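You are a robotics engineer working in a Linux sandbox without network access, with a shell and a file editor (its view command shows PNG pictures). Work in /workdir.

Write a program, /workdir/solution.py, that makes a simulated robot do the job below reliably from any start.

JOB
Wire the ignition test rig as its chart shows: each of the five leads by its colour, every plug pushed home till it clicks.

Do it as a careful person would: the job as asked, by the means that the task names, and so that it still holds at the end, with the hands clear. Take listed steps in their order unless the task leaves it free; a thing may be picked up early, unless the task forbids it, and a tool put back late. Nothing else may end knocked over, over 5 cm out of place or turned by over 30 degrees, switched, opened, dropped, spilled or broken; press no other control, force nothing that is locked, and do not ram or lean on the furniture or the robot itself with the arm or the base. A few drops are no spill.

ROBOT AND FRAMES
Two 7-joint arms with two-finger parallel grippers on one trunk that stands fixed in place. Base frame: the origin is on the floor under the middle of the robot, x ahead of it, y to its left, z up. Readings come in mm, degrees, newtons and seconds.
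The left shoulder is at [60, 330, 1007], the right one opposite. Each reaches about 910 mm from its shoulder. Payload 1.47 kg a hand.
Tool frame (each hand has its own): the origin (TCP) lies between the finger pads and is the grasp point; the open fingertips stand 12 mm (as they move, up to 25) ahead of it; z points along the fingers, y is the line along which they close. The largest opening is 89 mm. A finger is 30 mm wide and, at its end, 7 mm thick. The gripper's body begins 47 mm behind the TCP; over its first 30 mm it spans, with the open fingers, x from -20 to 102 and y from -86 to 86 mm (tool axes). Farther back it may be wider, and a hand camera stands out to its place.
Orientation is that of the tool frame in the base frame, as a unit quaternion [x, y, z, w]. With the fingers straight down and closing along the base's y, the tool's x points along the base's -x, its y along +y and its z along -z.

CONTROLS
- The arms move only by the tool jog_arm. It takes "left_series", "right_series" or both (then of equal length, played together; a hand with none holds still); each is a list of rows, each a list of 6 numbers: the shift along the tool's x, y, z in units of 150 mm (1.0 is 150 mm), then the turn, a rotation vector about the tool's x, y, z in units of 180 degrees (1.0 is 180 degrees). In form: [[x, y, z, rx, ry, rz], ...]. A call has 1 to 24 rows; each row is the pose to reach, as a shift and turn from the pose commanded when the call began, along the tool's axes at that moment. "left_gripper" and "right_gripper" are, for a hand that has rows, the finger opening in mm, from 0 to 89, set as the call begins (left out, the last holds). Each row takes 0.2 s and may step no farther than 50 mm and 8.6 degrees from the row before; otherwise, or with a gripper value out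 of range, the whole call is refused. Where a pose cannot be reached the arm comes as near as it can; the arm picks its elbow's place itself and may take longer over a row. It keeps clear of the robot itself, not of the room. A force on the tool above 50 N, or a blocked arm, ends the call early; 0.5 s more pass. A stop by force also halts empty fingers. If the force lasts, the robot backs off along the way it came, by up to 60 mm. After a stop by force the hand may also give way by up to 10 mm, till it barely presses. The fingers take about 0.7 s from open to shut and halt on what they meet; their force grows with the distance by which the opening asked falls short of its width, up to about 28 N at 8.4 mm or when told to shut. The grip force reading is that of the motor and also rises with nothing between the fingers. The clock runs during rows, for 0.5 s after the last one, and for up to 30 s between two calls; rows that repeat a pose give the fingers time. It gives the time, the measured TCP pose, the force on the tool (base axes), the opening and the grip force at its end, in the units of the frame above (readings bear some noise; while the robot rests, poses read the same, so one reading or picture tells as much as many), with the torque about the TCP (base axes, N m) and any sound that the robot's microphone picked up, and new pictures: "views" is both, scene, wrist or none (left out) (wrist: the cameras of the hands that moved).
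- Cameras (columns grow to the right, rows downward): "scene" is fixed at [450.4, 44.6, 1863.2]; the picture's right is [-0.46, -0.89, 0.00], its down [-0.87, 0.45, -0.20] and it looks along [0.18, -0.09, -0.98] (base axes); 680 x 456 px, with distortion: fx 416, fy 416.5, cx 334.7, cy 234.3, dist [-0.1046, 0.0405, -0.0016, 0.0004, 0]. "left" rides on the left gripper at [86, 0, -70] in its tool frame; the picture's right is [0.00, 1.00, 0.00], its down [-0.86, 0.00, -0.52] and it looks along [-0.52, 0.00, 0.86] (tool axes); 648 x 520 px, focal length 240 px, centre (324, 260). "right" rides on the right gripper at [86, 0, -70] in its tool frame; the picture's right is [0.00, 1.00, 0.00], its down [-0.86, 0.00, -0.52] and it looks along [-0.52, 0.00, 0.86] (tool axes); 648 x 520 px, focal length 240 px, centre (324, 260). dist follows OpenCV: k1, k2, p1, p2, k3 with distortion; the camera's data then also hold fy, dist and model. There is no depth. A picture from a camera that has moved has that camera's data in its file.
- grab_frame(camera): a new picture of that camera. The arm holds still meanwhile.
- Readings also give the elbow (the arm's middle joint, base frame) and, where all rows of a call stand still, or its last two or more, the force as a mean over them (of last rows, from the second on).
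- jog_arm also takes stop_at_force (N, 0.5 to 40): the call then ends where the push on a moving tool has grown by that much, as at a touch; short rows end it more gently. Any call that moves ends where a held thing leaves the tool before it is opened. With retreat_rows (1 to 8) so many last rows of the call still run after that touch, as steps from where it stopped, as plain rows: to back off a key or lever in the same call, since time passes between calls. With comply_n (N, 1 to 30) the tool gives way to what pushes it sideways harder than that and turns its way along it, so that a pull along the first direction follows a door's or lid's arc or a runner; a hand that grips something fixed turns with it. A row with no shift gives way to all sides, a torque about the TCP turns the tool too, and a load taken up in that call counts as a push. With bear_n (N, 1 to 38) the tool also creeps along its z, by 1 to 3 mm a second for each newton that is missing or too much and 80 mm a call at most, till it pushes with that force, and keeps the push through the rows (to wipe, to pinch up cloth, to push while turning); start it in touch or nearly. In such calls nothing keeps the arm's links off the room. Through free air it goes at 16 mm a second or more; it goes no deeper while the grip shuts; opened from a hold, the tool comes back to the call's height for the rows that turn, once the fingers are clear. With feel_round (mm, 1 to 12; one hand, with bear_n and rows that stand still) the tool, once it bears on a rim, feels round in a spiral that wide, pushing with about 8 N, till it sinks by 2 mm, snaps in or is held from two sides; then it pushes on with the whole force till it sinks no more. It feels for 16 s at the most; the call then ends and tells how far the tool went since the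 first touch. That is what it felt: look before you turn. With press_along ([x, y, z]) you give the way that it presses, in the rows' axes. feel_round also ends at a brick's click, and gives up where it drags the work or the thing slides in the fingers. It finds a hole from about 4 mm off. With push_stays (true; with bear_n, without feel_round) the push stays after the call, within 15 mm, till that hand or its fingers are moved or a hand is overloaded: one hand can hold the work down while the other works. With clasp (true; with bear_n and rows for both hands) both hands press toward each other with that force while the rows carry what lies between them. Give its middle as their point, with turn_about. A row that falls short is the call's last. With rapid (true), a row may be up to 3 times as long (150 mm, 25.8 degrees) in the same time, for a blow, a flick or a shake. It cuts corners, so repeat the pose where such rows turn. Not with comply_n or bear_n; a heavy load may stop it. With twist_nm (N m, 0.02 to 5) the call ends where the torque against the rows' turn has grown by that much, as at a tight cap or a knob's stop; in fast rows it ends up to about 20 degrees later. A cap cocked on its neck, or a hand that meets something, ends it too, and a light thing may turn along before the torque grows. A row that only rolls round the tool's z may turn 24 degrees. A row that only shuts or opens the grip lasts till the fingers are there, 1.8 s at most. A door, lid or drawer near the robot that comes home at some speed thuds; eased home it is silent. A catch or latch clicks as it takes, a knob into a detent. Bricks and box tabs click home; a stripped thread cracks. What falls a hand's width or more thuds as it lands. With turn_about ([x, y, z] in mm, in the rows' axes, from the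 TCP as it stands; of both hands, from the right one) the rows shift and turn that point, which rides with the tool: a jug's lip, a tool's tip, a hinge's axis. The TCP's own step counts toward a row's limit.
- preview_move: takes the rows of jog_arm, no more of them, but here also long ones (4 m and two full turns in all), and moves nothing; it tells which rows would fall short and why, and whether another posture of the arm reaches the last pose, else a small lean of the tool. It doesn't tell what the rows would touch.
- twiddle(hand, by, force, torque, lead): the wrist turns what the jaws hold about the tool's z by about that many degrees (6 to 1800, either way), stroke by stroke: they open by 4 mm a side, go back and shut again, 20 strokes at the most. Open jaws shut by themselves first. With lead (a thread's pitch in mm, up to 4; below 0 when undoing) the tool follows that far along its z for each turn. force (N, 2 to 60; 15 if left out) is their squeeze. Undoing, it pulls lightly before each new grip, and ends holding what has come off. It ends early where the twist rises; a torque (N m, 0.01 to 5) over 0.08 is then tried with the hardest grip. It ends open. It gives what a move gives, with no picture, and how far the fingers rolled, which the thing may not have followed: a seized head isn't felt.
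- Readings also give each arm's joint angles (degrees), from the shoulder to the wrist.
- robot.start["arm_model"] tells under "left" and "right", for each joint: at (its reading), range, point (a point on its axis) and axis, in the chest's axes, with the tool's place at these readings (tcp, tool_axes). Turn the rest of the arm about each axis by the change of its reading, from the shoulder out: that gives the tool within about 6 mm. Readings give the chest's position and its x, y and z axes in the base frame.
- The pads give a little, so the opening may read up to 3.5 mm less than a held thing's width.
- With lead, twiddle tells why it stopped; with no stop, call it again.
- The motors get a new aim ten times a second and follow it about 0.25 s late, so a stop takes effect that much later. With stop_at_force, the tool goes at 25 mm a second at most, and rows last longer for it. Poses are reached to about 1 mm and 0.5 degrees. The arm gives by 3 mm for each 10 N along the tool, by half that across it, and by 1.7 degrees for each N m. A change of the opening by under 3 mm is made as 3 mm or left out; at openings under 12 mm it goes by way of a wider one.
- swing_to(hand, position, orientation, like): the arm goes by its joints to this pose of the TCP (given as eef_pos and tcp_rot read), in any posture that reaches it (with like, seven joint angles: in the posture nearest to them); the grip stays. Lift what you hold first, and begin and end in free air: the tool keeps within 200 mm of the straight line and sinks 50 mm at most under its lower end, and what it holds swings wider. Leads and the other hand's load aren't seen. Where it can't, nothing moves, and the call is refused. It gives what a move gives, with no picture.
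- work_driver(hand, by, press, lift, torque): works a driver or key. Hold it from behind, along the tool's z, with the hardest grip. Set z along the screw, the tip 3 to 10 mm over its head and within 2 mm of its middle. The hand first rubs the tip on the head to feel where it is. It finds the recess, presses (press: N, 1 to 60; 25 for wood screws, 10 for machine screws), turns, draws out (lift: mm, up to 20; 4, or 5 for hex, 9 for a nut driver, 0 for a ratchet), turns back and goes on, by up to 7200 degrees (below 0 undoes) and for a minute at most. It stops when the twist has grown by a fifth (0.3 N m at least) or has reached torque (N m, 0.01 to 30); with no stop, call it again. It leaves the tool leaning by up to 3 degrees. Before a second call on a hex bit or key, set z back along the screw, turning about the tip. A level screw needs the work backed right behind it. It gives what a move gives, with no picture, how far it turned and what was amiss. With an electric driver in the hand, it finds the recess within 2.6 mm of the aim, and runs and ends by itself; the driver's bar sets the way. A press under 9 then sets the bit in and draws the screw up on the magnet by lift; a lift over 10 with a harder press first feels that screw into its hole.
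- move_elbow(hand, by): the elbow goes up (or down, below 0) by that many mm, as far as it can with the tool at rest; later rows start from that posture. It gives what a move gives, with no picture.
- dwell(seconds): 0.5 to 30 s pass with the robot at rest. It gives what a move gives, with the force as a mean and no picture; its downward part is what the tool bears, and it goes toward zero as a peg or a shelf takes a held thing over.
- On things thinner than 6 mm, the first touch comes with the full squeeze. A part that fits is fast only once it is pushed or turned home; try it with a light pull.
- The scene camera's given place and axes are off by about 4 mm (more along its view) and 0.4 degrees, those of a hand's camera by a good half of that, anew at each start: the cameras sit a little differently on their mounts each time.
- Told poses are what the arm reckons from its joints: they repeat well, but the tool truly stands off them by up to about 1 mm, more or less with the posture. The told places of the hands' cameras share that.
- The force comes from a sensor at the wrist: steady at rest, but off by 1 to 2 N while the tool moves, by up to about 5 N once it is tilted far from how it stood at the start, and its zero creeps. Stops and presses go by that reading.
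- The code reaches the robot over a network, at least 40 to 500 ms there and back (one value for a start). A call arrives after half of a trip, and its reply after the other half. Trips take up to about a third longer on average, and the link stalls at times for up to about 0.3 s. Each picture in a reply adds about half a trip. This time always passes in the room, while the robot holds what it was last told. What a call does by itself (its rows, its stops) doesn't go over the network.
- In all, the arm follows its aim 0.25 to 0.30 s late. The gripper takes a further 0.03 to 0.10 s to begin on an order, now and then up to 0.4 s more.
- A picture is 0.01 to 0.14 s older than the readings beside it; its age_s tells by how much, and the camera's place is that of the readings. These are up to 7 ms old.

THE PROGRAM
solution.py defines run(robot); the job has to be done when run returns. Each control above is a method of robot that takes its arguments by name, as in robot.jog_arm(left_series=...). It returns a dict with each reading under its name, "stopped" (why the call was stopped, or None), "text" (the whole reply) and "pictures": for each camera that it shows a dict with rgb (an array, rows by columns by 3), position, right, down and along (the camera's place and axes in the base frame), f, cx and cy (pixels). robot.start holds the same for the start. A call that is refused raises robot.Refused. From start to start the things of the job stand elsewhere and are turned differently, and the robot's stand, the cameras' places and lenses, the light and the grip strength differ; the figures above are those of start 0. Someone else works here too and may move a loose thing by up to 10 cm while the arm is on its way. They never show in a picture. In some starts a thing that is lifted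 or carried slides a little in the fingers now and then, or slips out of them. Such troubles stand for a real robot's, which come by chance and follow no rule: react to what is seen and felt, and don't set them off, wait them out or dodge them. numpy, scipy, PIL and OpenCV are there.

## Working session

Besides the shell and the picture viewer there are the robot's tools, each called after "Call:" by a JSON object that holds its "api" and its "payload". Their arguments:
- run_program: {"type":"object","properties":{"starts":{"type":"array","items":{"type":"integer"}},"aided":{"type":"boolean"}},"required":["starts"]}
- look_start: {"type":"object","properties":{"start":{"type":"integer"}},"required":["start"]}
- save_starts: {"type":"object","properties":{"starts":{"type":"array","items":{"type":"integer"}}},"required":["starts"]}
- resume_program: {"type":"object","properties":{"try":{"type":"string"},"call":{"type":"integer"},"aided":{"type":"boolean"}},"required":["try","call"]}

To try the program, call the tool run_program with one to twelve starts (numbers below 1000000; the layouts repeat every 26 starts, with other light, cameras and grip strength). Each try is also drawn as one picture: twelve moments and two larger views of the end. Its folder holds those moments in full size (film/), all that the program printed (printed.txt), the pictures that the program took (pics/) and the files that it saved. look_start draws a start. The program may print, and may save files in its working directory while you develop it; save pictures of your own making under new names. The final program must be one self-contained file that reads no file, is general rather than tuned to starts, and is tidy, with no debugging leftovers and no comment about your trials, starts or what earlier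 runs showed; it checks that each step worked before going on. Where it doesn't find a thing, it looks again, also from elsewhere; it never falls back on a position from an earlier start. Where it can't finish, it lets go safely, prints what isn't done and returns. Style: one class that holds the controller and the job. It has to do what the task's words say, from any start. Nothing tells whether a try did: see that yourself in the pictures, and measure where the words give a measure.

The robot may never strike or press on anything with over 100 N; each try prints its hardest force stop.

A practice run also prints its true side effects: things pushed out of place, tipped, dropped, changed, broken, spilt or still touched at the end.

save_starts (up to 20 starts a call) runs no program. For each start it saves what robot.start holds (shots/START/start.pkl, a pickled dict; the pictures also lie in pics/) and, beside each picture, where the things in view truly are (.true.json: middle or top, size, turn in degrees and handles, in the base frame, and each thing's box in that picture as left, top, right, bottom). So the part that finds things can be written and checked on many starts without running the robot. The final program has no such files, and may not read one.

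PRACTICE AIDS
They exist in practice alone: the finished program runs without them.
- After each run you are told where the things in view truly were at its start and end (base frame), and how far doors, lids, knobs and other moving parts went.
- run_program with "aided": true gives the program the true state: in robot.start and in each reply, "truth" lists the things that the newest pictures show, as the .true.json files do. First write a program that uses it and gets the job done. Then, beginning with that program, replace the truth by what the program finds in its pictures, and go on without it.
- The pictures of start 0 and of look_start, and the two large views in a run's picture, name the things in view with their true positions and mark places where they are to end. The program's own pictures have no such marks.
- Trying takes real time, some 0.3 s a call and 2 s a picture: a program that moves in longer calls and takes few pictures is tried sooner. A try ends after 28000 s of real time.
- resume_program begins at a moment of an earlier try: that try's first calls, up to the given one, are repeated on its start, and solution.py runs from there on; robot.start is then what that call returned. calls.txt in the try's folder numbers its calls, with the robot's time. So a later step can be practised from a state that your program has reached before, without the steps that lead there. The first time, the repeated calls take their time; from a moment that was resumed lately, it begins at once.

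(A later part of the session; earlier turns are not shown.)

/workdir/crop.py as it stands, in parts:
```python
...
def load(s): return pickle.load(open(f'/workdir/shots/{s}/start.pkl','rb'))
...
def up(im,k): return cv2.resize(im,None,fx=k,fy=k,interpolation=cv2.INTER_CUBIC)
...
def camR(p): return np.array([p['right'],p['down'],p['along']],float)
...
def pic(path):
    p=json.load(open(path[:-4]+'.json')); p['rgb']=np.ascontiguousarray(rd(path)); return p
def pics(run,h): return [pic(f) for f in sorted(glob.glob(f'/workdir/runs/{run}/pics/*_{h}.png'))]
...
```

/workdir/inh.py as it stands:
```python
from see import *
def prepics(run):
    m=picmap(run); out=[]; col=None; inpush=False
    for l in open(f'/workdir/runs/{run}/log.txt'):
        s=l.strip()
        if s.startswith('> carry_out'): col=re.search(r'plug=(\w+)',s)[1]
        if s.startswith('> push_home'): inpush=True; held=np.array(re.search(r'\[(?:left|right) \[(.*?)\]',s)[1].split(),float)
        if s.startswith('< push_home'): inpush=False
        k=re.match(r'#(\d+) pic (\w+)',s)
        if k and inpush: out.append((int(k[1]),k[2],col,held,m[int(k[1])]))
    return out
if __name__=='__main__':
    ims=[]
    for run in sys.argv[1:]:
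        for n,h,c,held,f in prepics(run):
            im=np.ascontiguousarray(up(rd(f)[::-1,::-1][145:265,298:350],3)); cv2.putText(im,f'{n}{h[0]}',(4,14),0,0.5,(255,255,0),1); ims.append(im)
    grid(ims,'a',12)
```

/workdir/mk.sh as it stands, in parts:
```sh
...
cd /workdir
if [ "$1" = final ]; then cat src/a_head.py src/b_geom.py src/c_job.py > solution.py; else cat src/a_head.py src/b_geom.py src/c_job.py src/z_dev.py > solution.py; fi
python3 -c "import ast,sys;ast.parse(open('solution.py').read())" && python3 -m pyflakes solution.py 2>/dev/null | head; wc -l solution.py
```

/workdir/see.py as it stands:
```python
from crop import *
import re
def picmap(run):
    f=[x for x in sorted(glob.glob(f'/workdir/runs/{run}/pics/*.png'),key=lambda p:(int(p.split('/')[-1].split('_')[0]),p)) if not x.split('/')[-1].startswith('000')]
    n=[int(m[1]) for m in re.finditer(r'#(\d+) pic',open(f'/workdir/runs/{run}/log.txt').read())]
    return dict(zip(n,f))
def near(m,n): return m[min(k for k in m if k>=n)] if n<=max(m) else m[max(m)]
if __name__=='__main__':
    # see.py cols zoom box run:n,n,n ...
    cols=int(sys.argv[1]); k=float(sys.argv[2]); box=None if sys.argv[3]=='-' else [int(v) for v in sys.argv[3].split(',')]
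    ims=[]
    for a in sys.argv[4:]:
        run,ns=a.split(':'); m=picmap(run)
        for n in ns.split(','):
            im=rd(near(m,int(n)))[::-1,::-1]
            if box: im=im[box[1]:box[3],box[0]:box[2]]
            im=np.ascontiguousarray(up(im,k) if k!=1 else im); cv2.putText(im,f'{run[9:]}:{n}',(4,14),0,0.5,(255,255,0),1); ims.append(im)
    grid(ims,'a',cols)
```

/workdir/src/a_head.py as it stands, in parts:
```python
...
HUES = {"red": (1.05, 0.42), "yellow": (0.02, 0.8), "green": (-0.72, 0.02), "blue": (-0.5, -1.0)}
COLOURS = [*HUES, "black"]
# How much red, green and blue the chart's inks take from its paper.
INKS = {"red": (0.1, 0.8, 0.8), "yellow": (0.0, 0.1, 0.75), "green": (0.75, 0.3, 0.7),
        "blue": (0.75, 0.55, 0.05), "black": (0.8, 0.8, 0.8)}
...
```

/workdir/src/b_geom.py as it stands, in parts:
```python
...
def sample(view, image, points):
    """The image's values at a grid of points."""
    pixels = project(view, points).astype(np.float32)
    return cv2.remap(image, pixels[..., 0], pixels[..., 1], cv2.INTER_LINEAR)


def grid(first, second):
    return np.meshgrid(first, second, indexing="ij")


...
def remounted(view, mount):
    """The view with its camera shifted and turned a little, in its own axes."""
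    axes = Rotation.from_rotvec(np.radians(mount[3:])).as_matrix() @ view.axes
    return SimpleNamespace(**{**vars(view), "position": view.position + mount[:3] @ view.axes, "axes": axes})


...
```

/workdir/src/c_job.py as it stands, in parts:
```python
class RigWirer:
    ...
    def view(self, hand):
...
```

View /workdir/v/a.png

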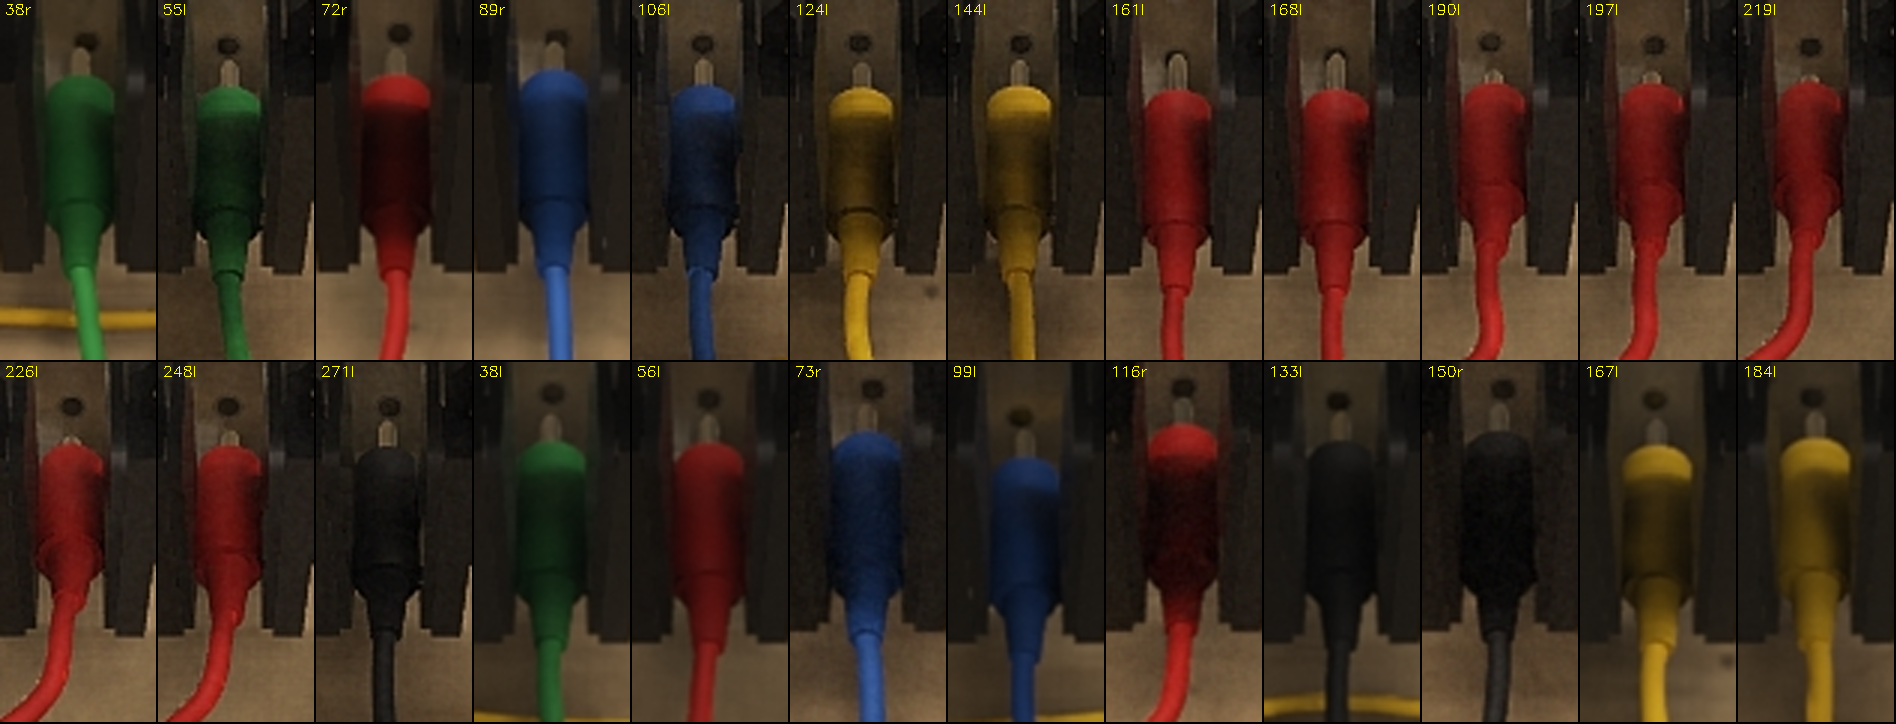

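```bash
cd /workdir && python3 - <<'EOF'
from crop import *
from scipy.spatial.transform import Rotation as Rot
for s in range(0,8):
    st=load(s)
    for h in('left','right'):
        p=st['pictures'][h]; R=Rot.from_quat(st[h+'_tcp_rot']).as_matrix()
        print(s,h,(np.array(p['position'])-st[h+'_eef_pos'])@R, np.round(np.array(p['along'])@R,3).tolist(),p['f'],p['cx'],p['cy'],end=' | ')
    print()
EOF
cat > ih1.py <<'EOF'
from inh import *
exec(open('src/a_head.py').read()+open('src/b_geom.py').read(),globals())
import crop,time
def mounts(run):
    l=[l for l in open(f'/workdir/runs/{run}/log.txt').read().split('< calibrate')[1:]][0]
    f=np.array(re.search(r'array\(\[(.*?)\]',l,re.S)[1].replace('\n','').split(','),float)
    return {'left':f[7:13],'right':f[16:22]}
def toolview(f,m):
    p=pic(f); a=np.radians(31.2)
    v=SimpleNamespace(rgb=p['rgb'],position=np.array([86.,0,-70]),axes=np.array([[0,1,0],[-np.cos(a),0,-np.sin(a)],[-np.sin(a),0,np.cos(a)]]),f=p['f'],centre=np.array([323.5,259.5]))
    return remounted(v,m)
if __name__=='__main__':
  ims=[]
  for run in sys.argv[1:]:
    M=mounts(run)
    for n,h,c,held,f in prepics(run):
        v=toolview(f,M[h])
        al,ac=grid(np.arange(42,-42,-0.2),np.arange(-9,9,0.2))
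        P=held+al[...,None]*np.array([-1,0,0])+ac[...,None]*np.array([0,-1,0])
        im=np.clip(sample(v,v.rgb,P)*1.8,0,255).astype(np.uint8)
        for s in (29,21.5,-15,-21,-25,-30): im[int((42-s)*5),:8]=255
        im[:,45][::4]=255
        ims.append(np.ascontiguousarray(up(im,1.7)))
  crop.grid(ims,'a',12)
EOF
python3 ih1.py 010_start25 010_start3
```

```text
0 left [ 85.2   1.5 -71. ] [-0.517, 0.001, 0.856] 239.6 324.0 260.0 | 0 right [ 85.46  -0.4  -70.67] [-0.517, 0.0, 0.856] 239.6 324.0 260.0 | 
1 left [ 87.    -0.43 -70.9 ] [-0.517, -0.0, 0.856] 239.6 324.0 260.0 | 1 right [ 85.34   0.77 -70.33] [-0.517, -0.0, 0.856] 239.6 324.0 260.0 | 
2 left [ 84.1   0.5 -71. ] [-0.517, 0.0, 0.856] 239.6 324.0 260.0 | 2 right [ 85.9  -0.7 -70.4] [-0.517, 0.001, 0.856] 239.6 324.0 260.0 | 
3 left [ 86.9  -0.5 -70.7] [-0.516, 0.001, 0.857] 239.6 324.0 260.0 | 3 right [ 85.3   0.2 -70.5] [-0.516, 0.001, 0.857] 239.6 324.0 260.0 | 
4 left [ 85.    0.8 -70.5] [-0.517, 0.0, 0.856] 239.6 324.0 260.0 | 4 right [ 85.76  -0.16 -70.37] [-0.517, 0.0, 0.856] 239.6 324.0 260.0 | 
5 left [ 84.9   -0.96 -70.7 ] [-0.516, -0.002, 0.857] 239.6 324.0 260.0 | 5 right [ 86.1    0.16 -70.4 ] [-0.516, -0.0, 0.857] 239.6 324.0 260.0 | 
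6 left [ 86.96  -0.54 -70.97] [-0.515, 0.001, 0.857] 239.6 324.0 260.0 | 6 right [ 85.66   0.24 -70.37] [-0.515, -0.0, 0.857] 239.6 324.0 260.0 | 
7 left [ 86.7  -0.1 -70.9] [-0.516, -0.001, 0.857] 239.6 324.0 260.0 | 7 right [ 85.24   0.33 -70.53] [-0.516, -0.0, 0.857] 239.6 324.0 260.0 | 
```

View /workdir/v/a.png

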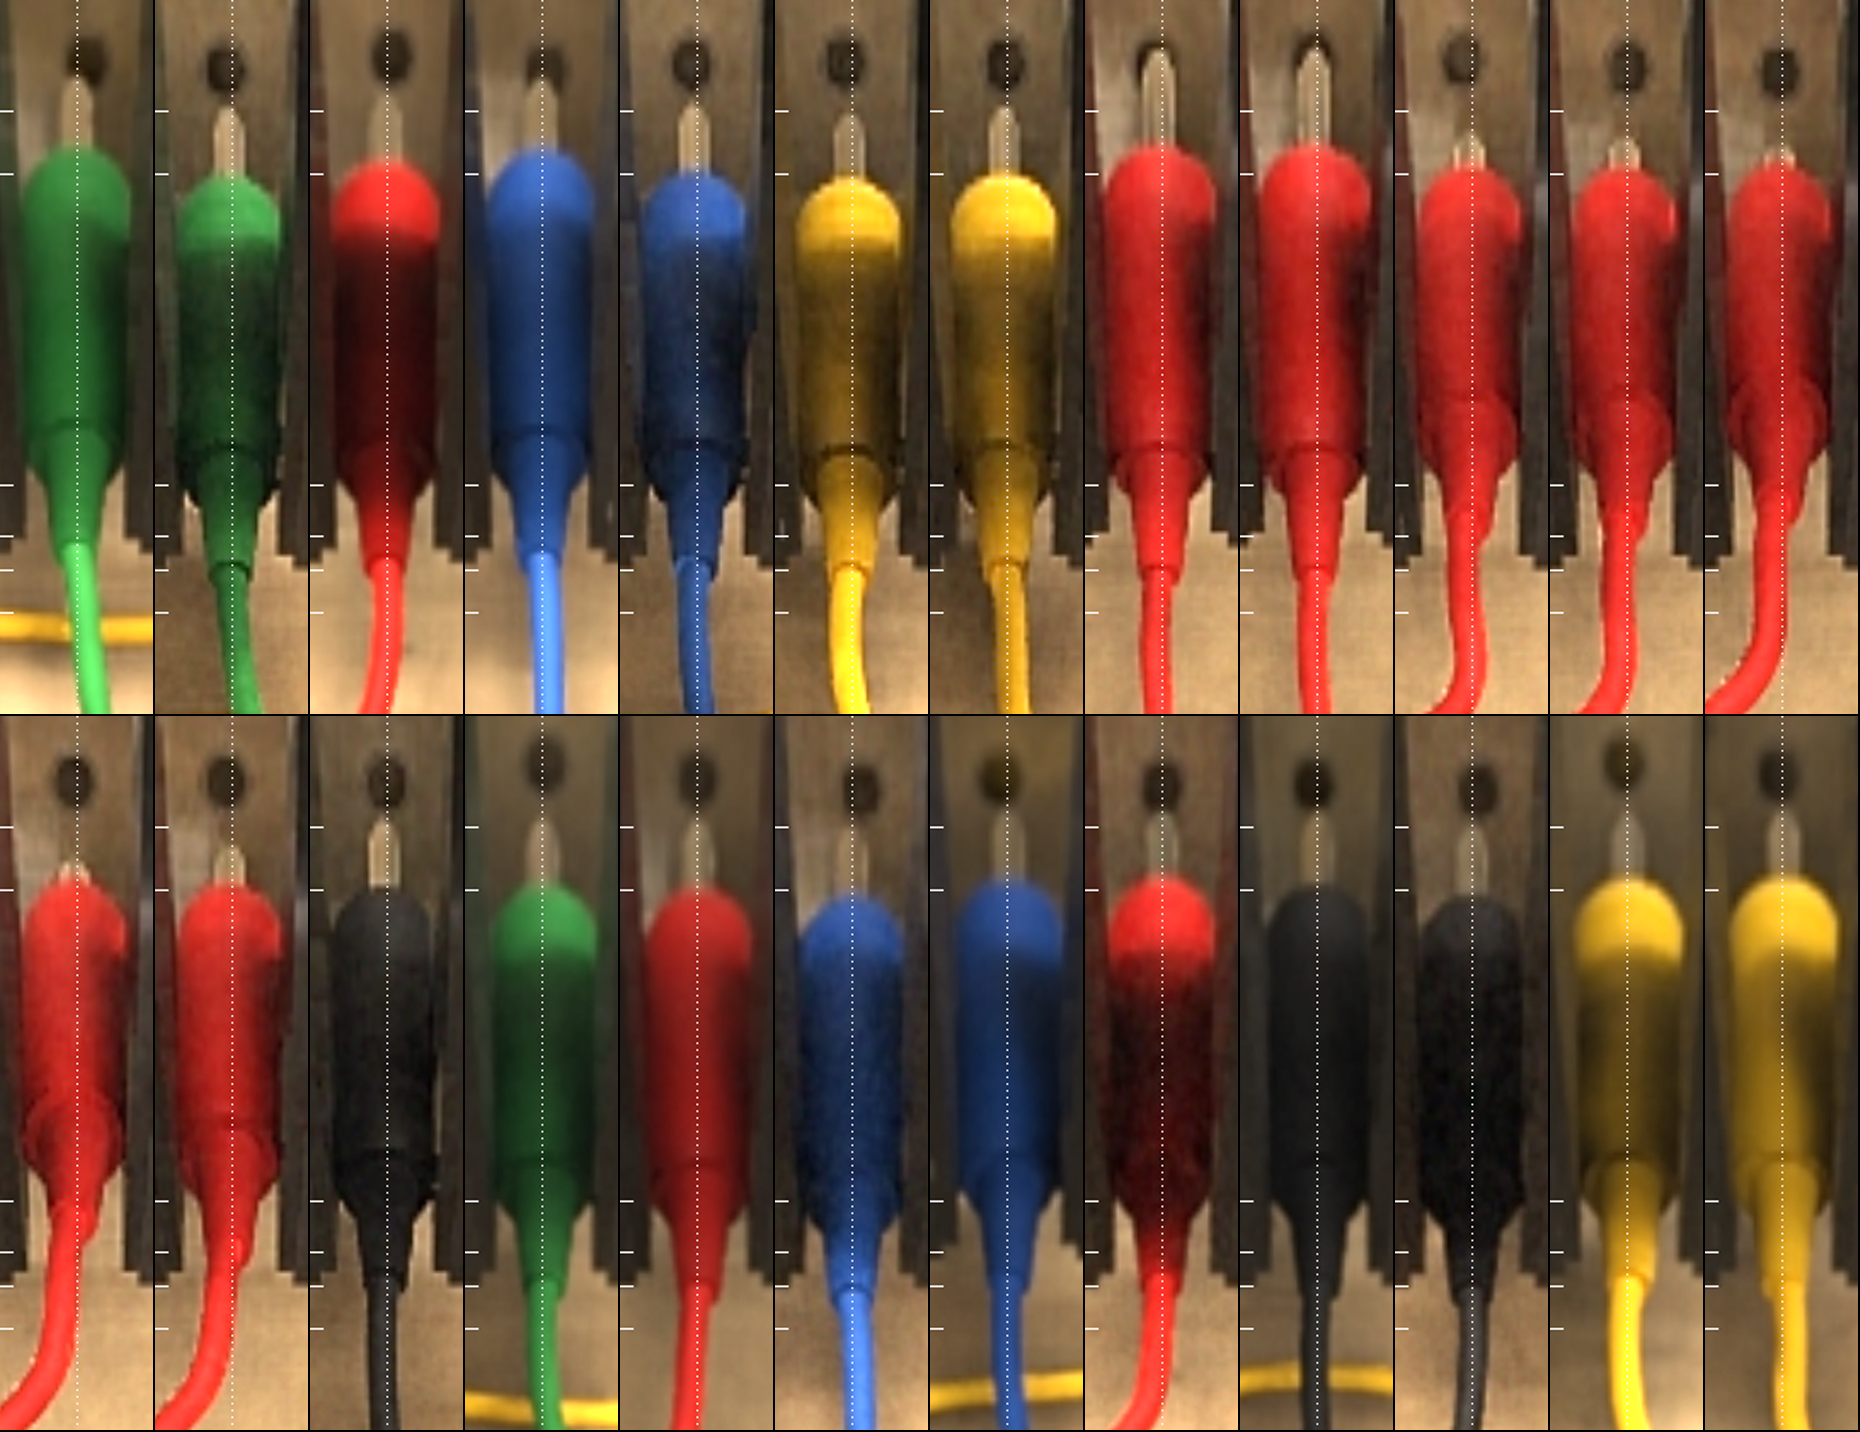

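```bash
cd /workdir && python3 - <<'EOF'
from crop import *
from scipy.spatial.transform import Rotation as Rot
for s in (2,6):
  L=open(f'runs/008_start{s}/printed.txt').read().split('\n')
  import re
  for h in('left','right'):
    P=pics(f'008_start{s}',h)[1:]
    l=[x for x in L if re.match(r't=\S+ '+h,x)]
    for p,x in list(zip(P,l))[:7]:
        pos=np.array(re.search(r'p=\[(.*?)\]',x)[1].split(),float)
        C=camR(p); a=np.radians(31.13); Ct=np.array([[0,1,0],[-np.cos(a),0,-np.sin(a)],[-np.sin(a),0,np.cos(a)]])
        R=C.T@Ct
        print(np.round((np.array(p['position'])-pos)@R,1),end=' ')
    print()
EOF
cat runs/010_start25/pics/046_right.json | head -c 600
```

```text
[ 84.1   0.4 -70.4] [ 84.5   0.5 -69.5] [ 84.3   1.  -70.9] [ 83.9   0.7 -70.4] [ 84.2  -0.6 -71.2] [ 84.2   0.3 -70.9] [ 85.2  -1.5 -70.9] 
[ 86.3  -0.4 -70.8] [ 85.5  -0.4 -70.7] [ 86.1  -0.3 -70.7] [ 85.9  -0.4 -70.7] [ 85.7  -0.4 -70.5] [ 86.   -0.4 -70.7] [ 85.4  -0.5 -70.5] 
[ 86.8  -0.1 -71.2] [ 86.1  -0.  -71.5] [ 87.1  -0.2 -70.8] [ 86.8  -0.3 -71.1] [ 86.8   0.8 -70.8] [ 87.    0.1 -70.4] [ 85.5   1.4 -71.2] 
[ 85.2   0.5 -70.2] [ 85.4  -0.  -70. ] [ 85.3   0.3 -70.5] [ 85.6   0.1 -70.2] [ 85.8   0.5 -70.5] [ 85.5   0.2 -70.3] [ 85.9   0.2 -70.5] 
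{"position": [548.7, 47.7, 869.2], "right": [-0.006, 1.0, 0.0044], "down": [0.8574, 0.0028, 0.5146], "along": [0.5145, 0.0069, -0.8575], "f": 239.6, "cx": 324.0, "cy": 260.0, "age_s": 0.028}
```

```bash
cd /workdir && python3 - <<'EOF'
s=open('src/b_geom.py').read()
s+='''

def sight_held_plug(view, held):
    """Two points on the lines of sight to a held plug's front edge and to the end of its sleeve.

    The view is in the tool's frame, and the plug is sought near the place `held`.
    """
    along, across = grid(np.arange(-48, 44, 0.2), np.arange(-6, 6.1, 0.2))
    points = np.dstack([held[0] - along, across, np.full_like(along, held[2])])
    patch = sample(view, view.rgb.astype(np.float32), points)
    along, middle = along[:, 0], 30

    tones = np.log(patch + 6)
    unlike_face = np.linalg.norm(tones - np.median(tones[along > 30, 15:-15], axis=(0, 1)), axis=2)
    columns = np.r_[middle - 18:middle - 7, middle + 8:middle + 19]
    rows = np.flatnonzero((along > 8) & (along < 36))
    arc = rows[:, None] - np.round(0.019 * (columns - middle) ** 2).astype(int)
    steps = sum(unlike_face[arc - k, columns] - unlike_face[arc + k, columns] for k in (2, 4, 6)).mean(axis=1) / 3
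    front = along[rows[steps.argmax()]]

    edges = np.linalg.norm(patch[:, 2:] - patch[:, :-2], axis=2)
    edges = np.pad(edges / (edges[:, 5:-5].max(axis=1, keepdims=True) + 2), ((0, 0), (21, 21)))
    centres = np.arange(middle + 20 - 12, middle + 20 + 13)
    pairs = np.array([(edges[:, centres - half] + edges[:, centres + half]).max(axis=1) for half in range(25)])
    ahead = np.arange(-22, 31)
    halves = np.round(np.interp(ahead * 0.2, (-1.2, 0.6, 6.0), (1.75, 2.55, 3.4)) / 0.2).astype(int)
    rows = np.flatnonzero((along > -40) & (along < -10))
    fits = pairs[halves, rows[:, None] + ahead].mean(axis=1) / 2
    rear = along[rows[fits.argmax()]]
    return held - np.outer((front, rear), (1, 0, 0)), steps.max(), fits.max()
'''
open('src/b_geom.py','w').write(s)
EOF
cat > ih2.py <<'EOF'
from ih1 import *
ims=[]
for run in sys.argv[1:]:
    M=mounts(run)
    for n,h,c,held,f in prepics(run):
        v=toolview(f,M[h]); pts,a,b=sight_held_plug(v,held)
        print(run[9:],n,c,held[2],held[0]-pts[:,0],round(float(a),2),round(float(b),2))
EOF
python3 ih2.py 010_start25 010_start3
```

```text
25 38 green 20.6 [ 24.  -23.4] 0.19 0.75
25 55 green 19.1 [ 35.8 -10.2] 0.27 0.89
25 72 red 19.1 [ 23.  -25.2] 0.36 0.78
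25 89 blue 19.1 [ 24.4 -23.6] 0.39 0.77
25 106 blue 19.1 [ 21.4 -10.6] 0.32 0.87
25 124 yellow 19.1 [ 22.6 -26. ] 0.49 0.86
25 144 yellow 19.1 [ 23.2 -24.8] 0.6 0.8
25 161 red 22.7 [ 23.6 -26. ] 0.2 0.77
25 168 red 22.7 [ 15.6 -26. ] 0.23 0.77
25 190 red 19.1 [ 21.2 -13.2] 0.21 0.85
25 197 red 19.1 [ 21.  -13.2] 0.21 0.77
25 219 red 19.1 [ 21.4 -19.4] 0.23 0.69
25 226 red 19.1 [ 21.2 -19.8] 0.18 0.74
25 248 red 19.1 [ 20.8 -22.6] 0.24 0.75
25 271 black 19.1 [ 14.2 -10.8] 0.29 1.02
3 38 green 19.1 [ 21.8 -26. ] 0.27 0.72
3 56 red 19.1 [ 21.2 -25.8] 0.28 0.82
3 73 blue 19.1 [ 20.8 -26.8] 0.4 0.81
3 99 blue 23.3 [ 23.  -24.6] 0.44 0.75
3 116 red 19.1 [ 23. -25.] 0.34 0.83
3 133 black 19.1 [ 22.2 -25.6] 0.49 0.81
3 150 black 19.1 [ 21.  -26.6] 0.51 0.86
3 167 yellow 20.6 [ 22.6 -24. ] 0.56 0.78
3 184 yellow 19.1 [ 22.8 -25.2] 0.66 0.8
```

```bash
cd /workdir && python3 - <<'EOF'
s=open('src/b_geom.py').read()
s=s[:s.index('def sight_held_plug')]
s+='''def tint(patch, colour, own, ground):
    """How much each pixel shows of a plug's own tone rather than of the ground's, in any light."""
    ground = ground / np.linalg.norm(ground)
    way = -ground if colour == "black" else own - (own @ ground) * ground
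    return patch @ way / (np.linalg.norm(way) + 1e-6)


def sight_held_plug(view, colour, held):
    """Two points on the lines of sight to a held plug's front edge and to the end of its sleeve.

    The view is in the tool's frame, and the plug is sought near the place `held`.
    """
    along, across = grid(np.arange(-48, 44, 0.2), np.arange(-6, 6.1, 0.2))
    points = np.dstack([held[0] - along, across, np.full_like(along, held[2])])
    patch = sample(view, view.rgb.astype(np.float32), points)
    along, middle = along[:, 0], 30
    own = np.median(patch[np.abs(along - 3) < 12, 20:-20], axis=(0, 1))

    shown = tint(patch, colour, own, np.median(patch[along > 28, 15:-15], axis=(0, 1)))
    columns = np.r_[middle - 18:middle - 7, middle + 8:middle + 19]
    rows = np.flatnonzero((along > 8) & (along < 36))
    arc = rows[:, None] - np.round(0.019 * (columns - middle) ** 2).astype(int)
    steps = sum(shown[arc - k, columns] - shown[arc + k, columns] for k in (2, 4, 6)).mean(axis=1) / 3
    front = along[rows[steps.argmax()]]

    shown = tint(patch, colour, own, np.median(patch[along < -30], axis=(0, 1)))
    rises = (shown[:, 2:] - shown[:, :-2]) / (np.ptp(shown[:, 5:-5], axis=1, keepdims=True) + 6)
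    rises = np.pad(rises, ((0, 0), (21, 21)))
    centres = np.arange(-12, 13) + middle + 20
    widths = np.array([(rises[:, centres - half] - rises[:, centres + half]).max(axis=1) for half in range(25)])
    ahead = np.arange(-22, 31)
    halves = np.round(np.interp(ahead * 0.2, (-1.2, 0.6, 6.0), (1.7, 2.45, 3.2)) / 0.2).astype(int)
    rows = np.flatnonzero((along > max(front - 58, -43)) & (along < front - 36))
    fits = widths[halves, rows[:, None] + ahead].mean(axis=1) / 2
    rear = along[rows[fits.argmax()]]
    return held - np.outer((front, rear), (1, 0, 0)), steps.max(), fits.max()
'''
open('src/b_geom.py','w').write(s)
EOF
sed -i 's/sight_held_plug(v,held)/sight_held_plug(v,c,held)/' ih2.py; python3 ih2.py 010_start25 010_start3
```

```text
25 38 green 20.6 [ 25.  -23.6] 19.56 0.2
25 55 green 19.1 [ 21.4 -25. ] 25.39 0.18
25 72 red 19.1 [ 23.  -25.8] 35.97 0.29
25 89 blue 19.1 [ 24.6 -24.8] 37.72 0.2
25 106 blue 19.1 [ 22.  -25.8] 38.05 0.2
25 124 yellow 19.1 [ 19.8 -26.2] 24.6 0.22
25 144 yellow 19.1 [ 20.6 -29.4] 26.36 0.22
25 161 red 22.7 [ 25.  -26.2] 31.34 0.3
25 168 red 22.7 [ 25.  -26.4] 31.54 0.29
25 190 red 19.1 [ 22.6 -22. ] 32.97 0.28
25 197 red 19.1 [ 22.4 -22. ] 30.8 0.28
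25 219 red 19.1 [ 22.8 -20.2] 29.35 0.24
25 226 red 19.1 [ 22.8 -20.6] 29.09 0.25
25 248 red 19.1 [ 22.4 -23. ] 30.52 0.26
25 271 black 19.1 [ 22.4 -25.8] 19.37 0.47
3 38 green 19.1 [ 22.2 -25.8] 19.96 0.18
3 56 red 19.1 [ 21.8 -26.4] 25.04 0.24
3 73 blue 19.1 [ 21.  -27.2] 30.79 0.21
3 99 blue 23.3 [ 23.  -25.2] 27.82 0.17
3 116 red 19.1 [ 23.  -25.6] 33.98 0.27
3 133 black 19.1 [ 22.4 -26.2] 20.35 0.32
3 150 black 19.1 [ 21.2 -27.2] 24.67 0.4
3 167 yellow 20.6 [ 22.2 -25.4] 19.9 0.18
3 184 yellow 19.1 [ 22.4 -26.2] 19.2 0.17
```

```bash
cd /workdir && python3 - <<'EOF'
s=open('src/b_geom.py').read()
s=s[:s.index('def tint')]
s+='''def sight_held_plug(view, colour, held):
    """Two points on the lines of sight to a held plug's front edge and to the end of its sleeve.

    The view is in the tool's frame, and the plug is sought near the place `held`.
    """
    along, across = grid(np.arange(-48, 44, 0.2), np.arange(-6, 6.1, 0.2))
    points = np.dstack([held[0] - along, across, np.full_like(along, held[2])])
    dark = -sample(view, view.rgb[..., DARKEST_CHANNEL[colour]].astype(np.float32), points)
    along, middle = along[:, 0], 30

    columns = np.r_[middle - 18:middle - 7, middle + 8:middle + 19]
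    rows = np.flatnonzero((along > 8) & (along < 36))
    arc = rows[:, None] - np.round(0.019 * (columns - middle) ** 2).astype(int)
    steps = sum(dark[arc - k, columns] - dark[arc + k, columns] for k in (2, 4, 6)).mean(axis=1) / 3
    front = along[rows[steps.argmax()]]

    rises = (dark[:, 2:] - dark[:, :-2]) / (np.ptp(dark[:, 5:-5], axis=1, keepdims=True) + 6)
    rises = np.pad(rises, ((0, 0), (21, 21)))
    centres = np.arange(-12, 13) + middle + 20
    widths = np.array([(rises[:, centres - half] - rises[:, centres + half]).max(axis=1) for half in range(25)])
    ahead = np.arange(-22, 31)
    halves = np.round(np.interp(ahead * 0.2, (-1.2, 0.6, 6.0), (1.7, 2.45, 3.2)) / 0.2).astype(int)
    rows = np.flatnonzero((along > max(front - 58, -43)) & (along < front - 36))
    fits = widths[halves, rows[:, None] + ahead].mean(axis=1) / 2
    rear = along[rows[fits.argmax()]]
    return held - np.outer((front, rear), (1, 0, 0)), steps.max(), fits.max()
'''
open('src/b_geom.py','w').write(s)
s=open('src/a_head.py').read()
s=s.replace('''COLOURS = [*HUES, "black"]
''','''COLOURS = [*HUES, "black"]
DARKEST_CHANNEL = {"red": 1, "yellow": 2, "green": 0, "blue": 0, "black": 0}
''')
open('src/a_head.py','w').write(s)
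EOF
python3 ih2.py 010_start25 010_start3
```

```text
25 38 green 20.6 [ 24.  -24.8] 12.17 0.25
25 55 green 19.1 [ 19.8 -16.6] 11.49 0.35
25 72 red 19.1 [ 22.2 -25.8] 13.48 0.38
25 89 blue 19.1 [ 24.  -25.4] 16.1 0.26
25 106 blue 19.1 [ 23.2 -26. ] 13.26 0.32
25 124 yellow 19.1 [ 19.4 -26.2] 23.78 0.25
25 144 yellow 19.1 [ 20.  -37.8] 24.65 0.27
25 161 red 22.7 [ 23.6 -26.2] 8.73 0.42
25 168 red 22.7 [ 23.6 -26.4] 9.9 0.38
25 190 red 19.1 [ 23.2 -22. ] 14.03 0.39
25 197 red 19.1 [ 23.4 -22. ] 12.14 0.39
25 219 red 19.1 [ 23.2 -20.4] 13.34 0.37
25 226 red 19.1 [ 23.4 -20.6] 12.21 0.36
25 248 red 19.1 [ 23.2 -23.2] 10.47 0.36
25 271 black 19.1 [ 22.4 -25.8] 14.5 0.43
3 38 green 19.1 [ 20.6 -26.4] 8.27 0.22
3 56 red 19.1 [ 20.6 -26.6] 8.54 0.29
3 73 blue 19.1 [ 20.6 -27.8] 17.58 0.28
3 99 blue 23.3 [ 22.2 -25.6] 10.68 0.25
3 116 red 19.1 [ 24.8 -25.8] 7.35 0.33
3 133 black 19.1 [ 22.4 -26.2] 14.86 0.29
3 150 black 19.1 [ 21.2 -27.2] 18.28 0.36
3 167 yellow 20.6 [ 21.  -17.2] 13.96 0.19
3 184 yellow 19.1 [ 21.2 -36.6] 13.46 0.18
```

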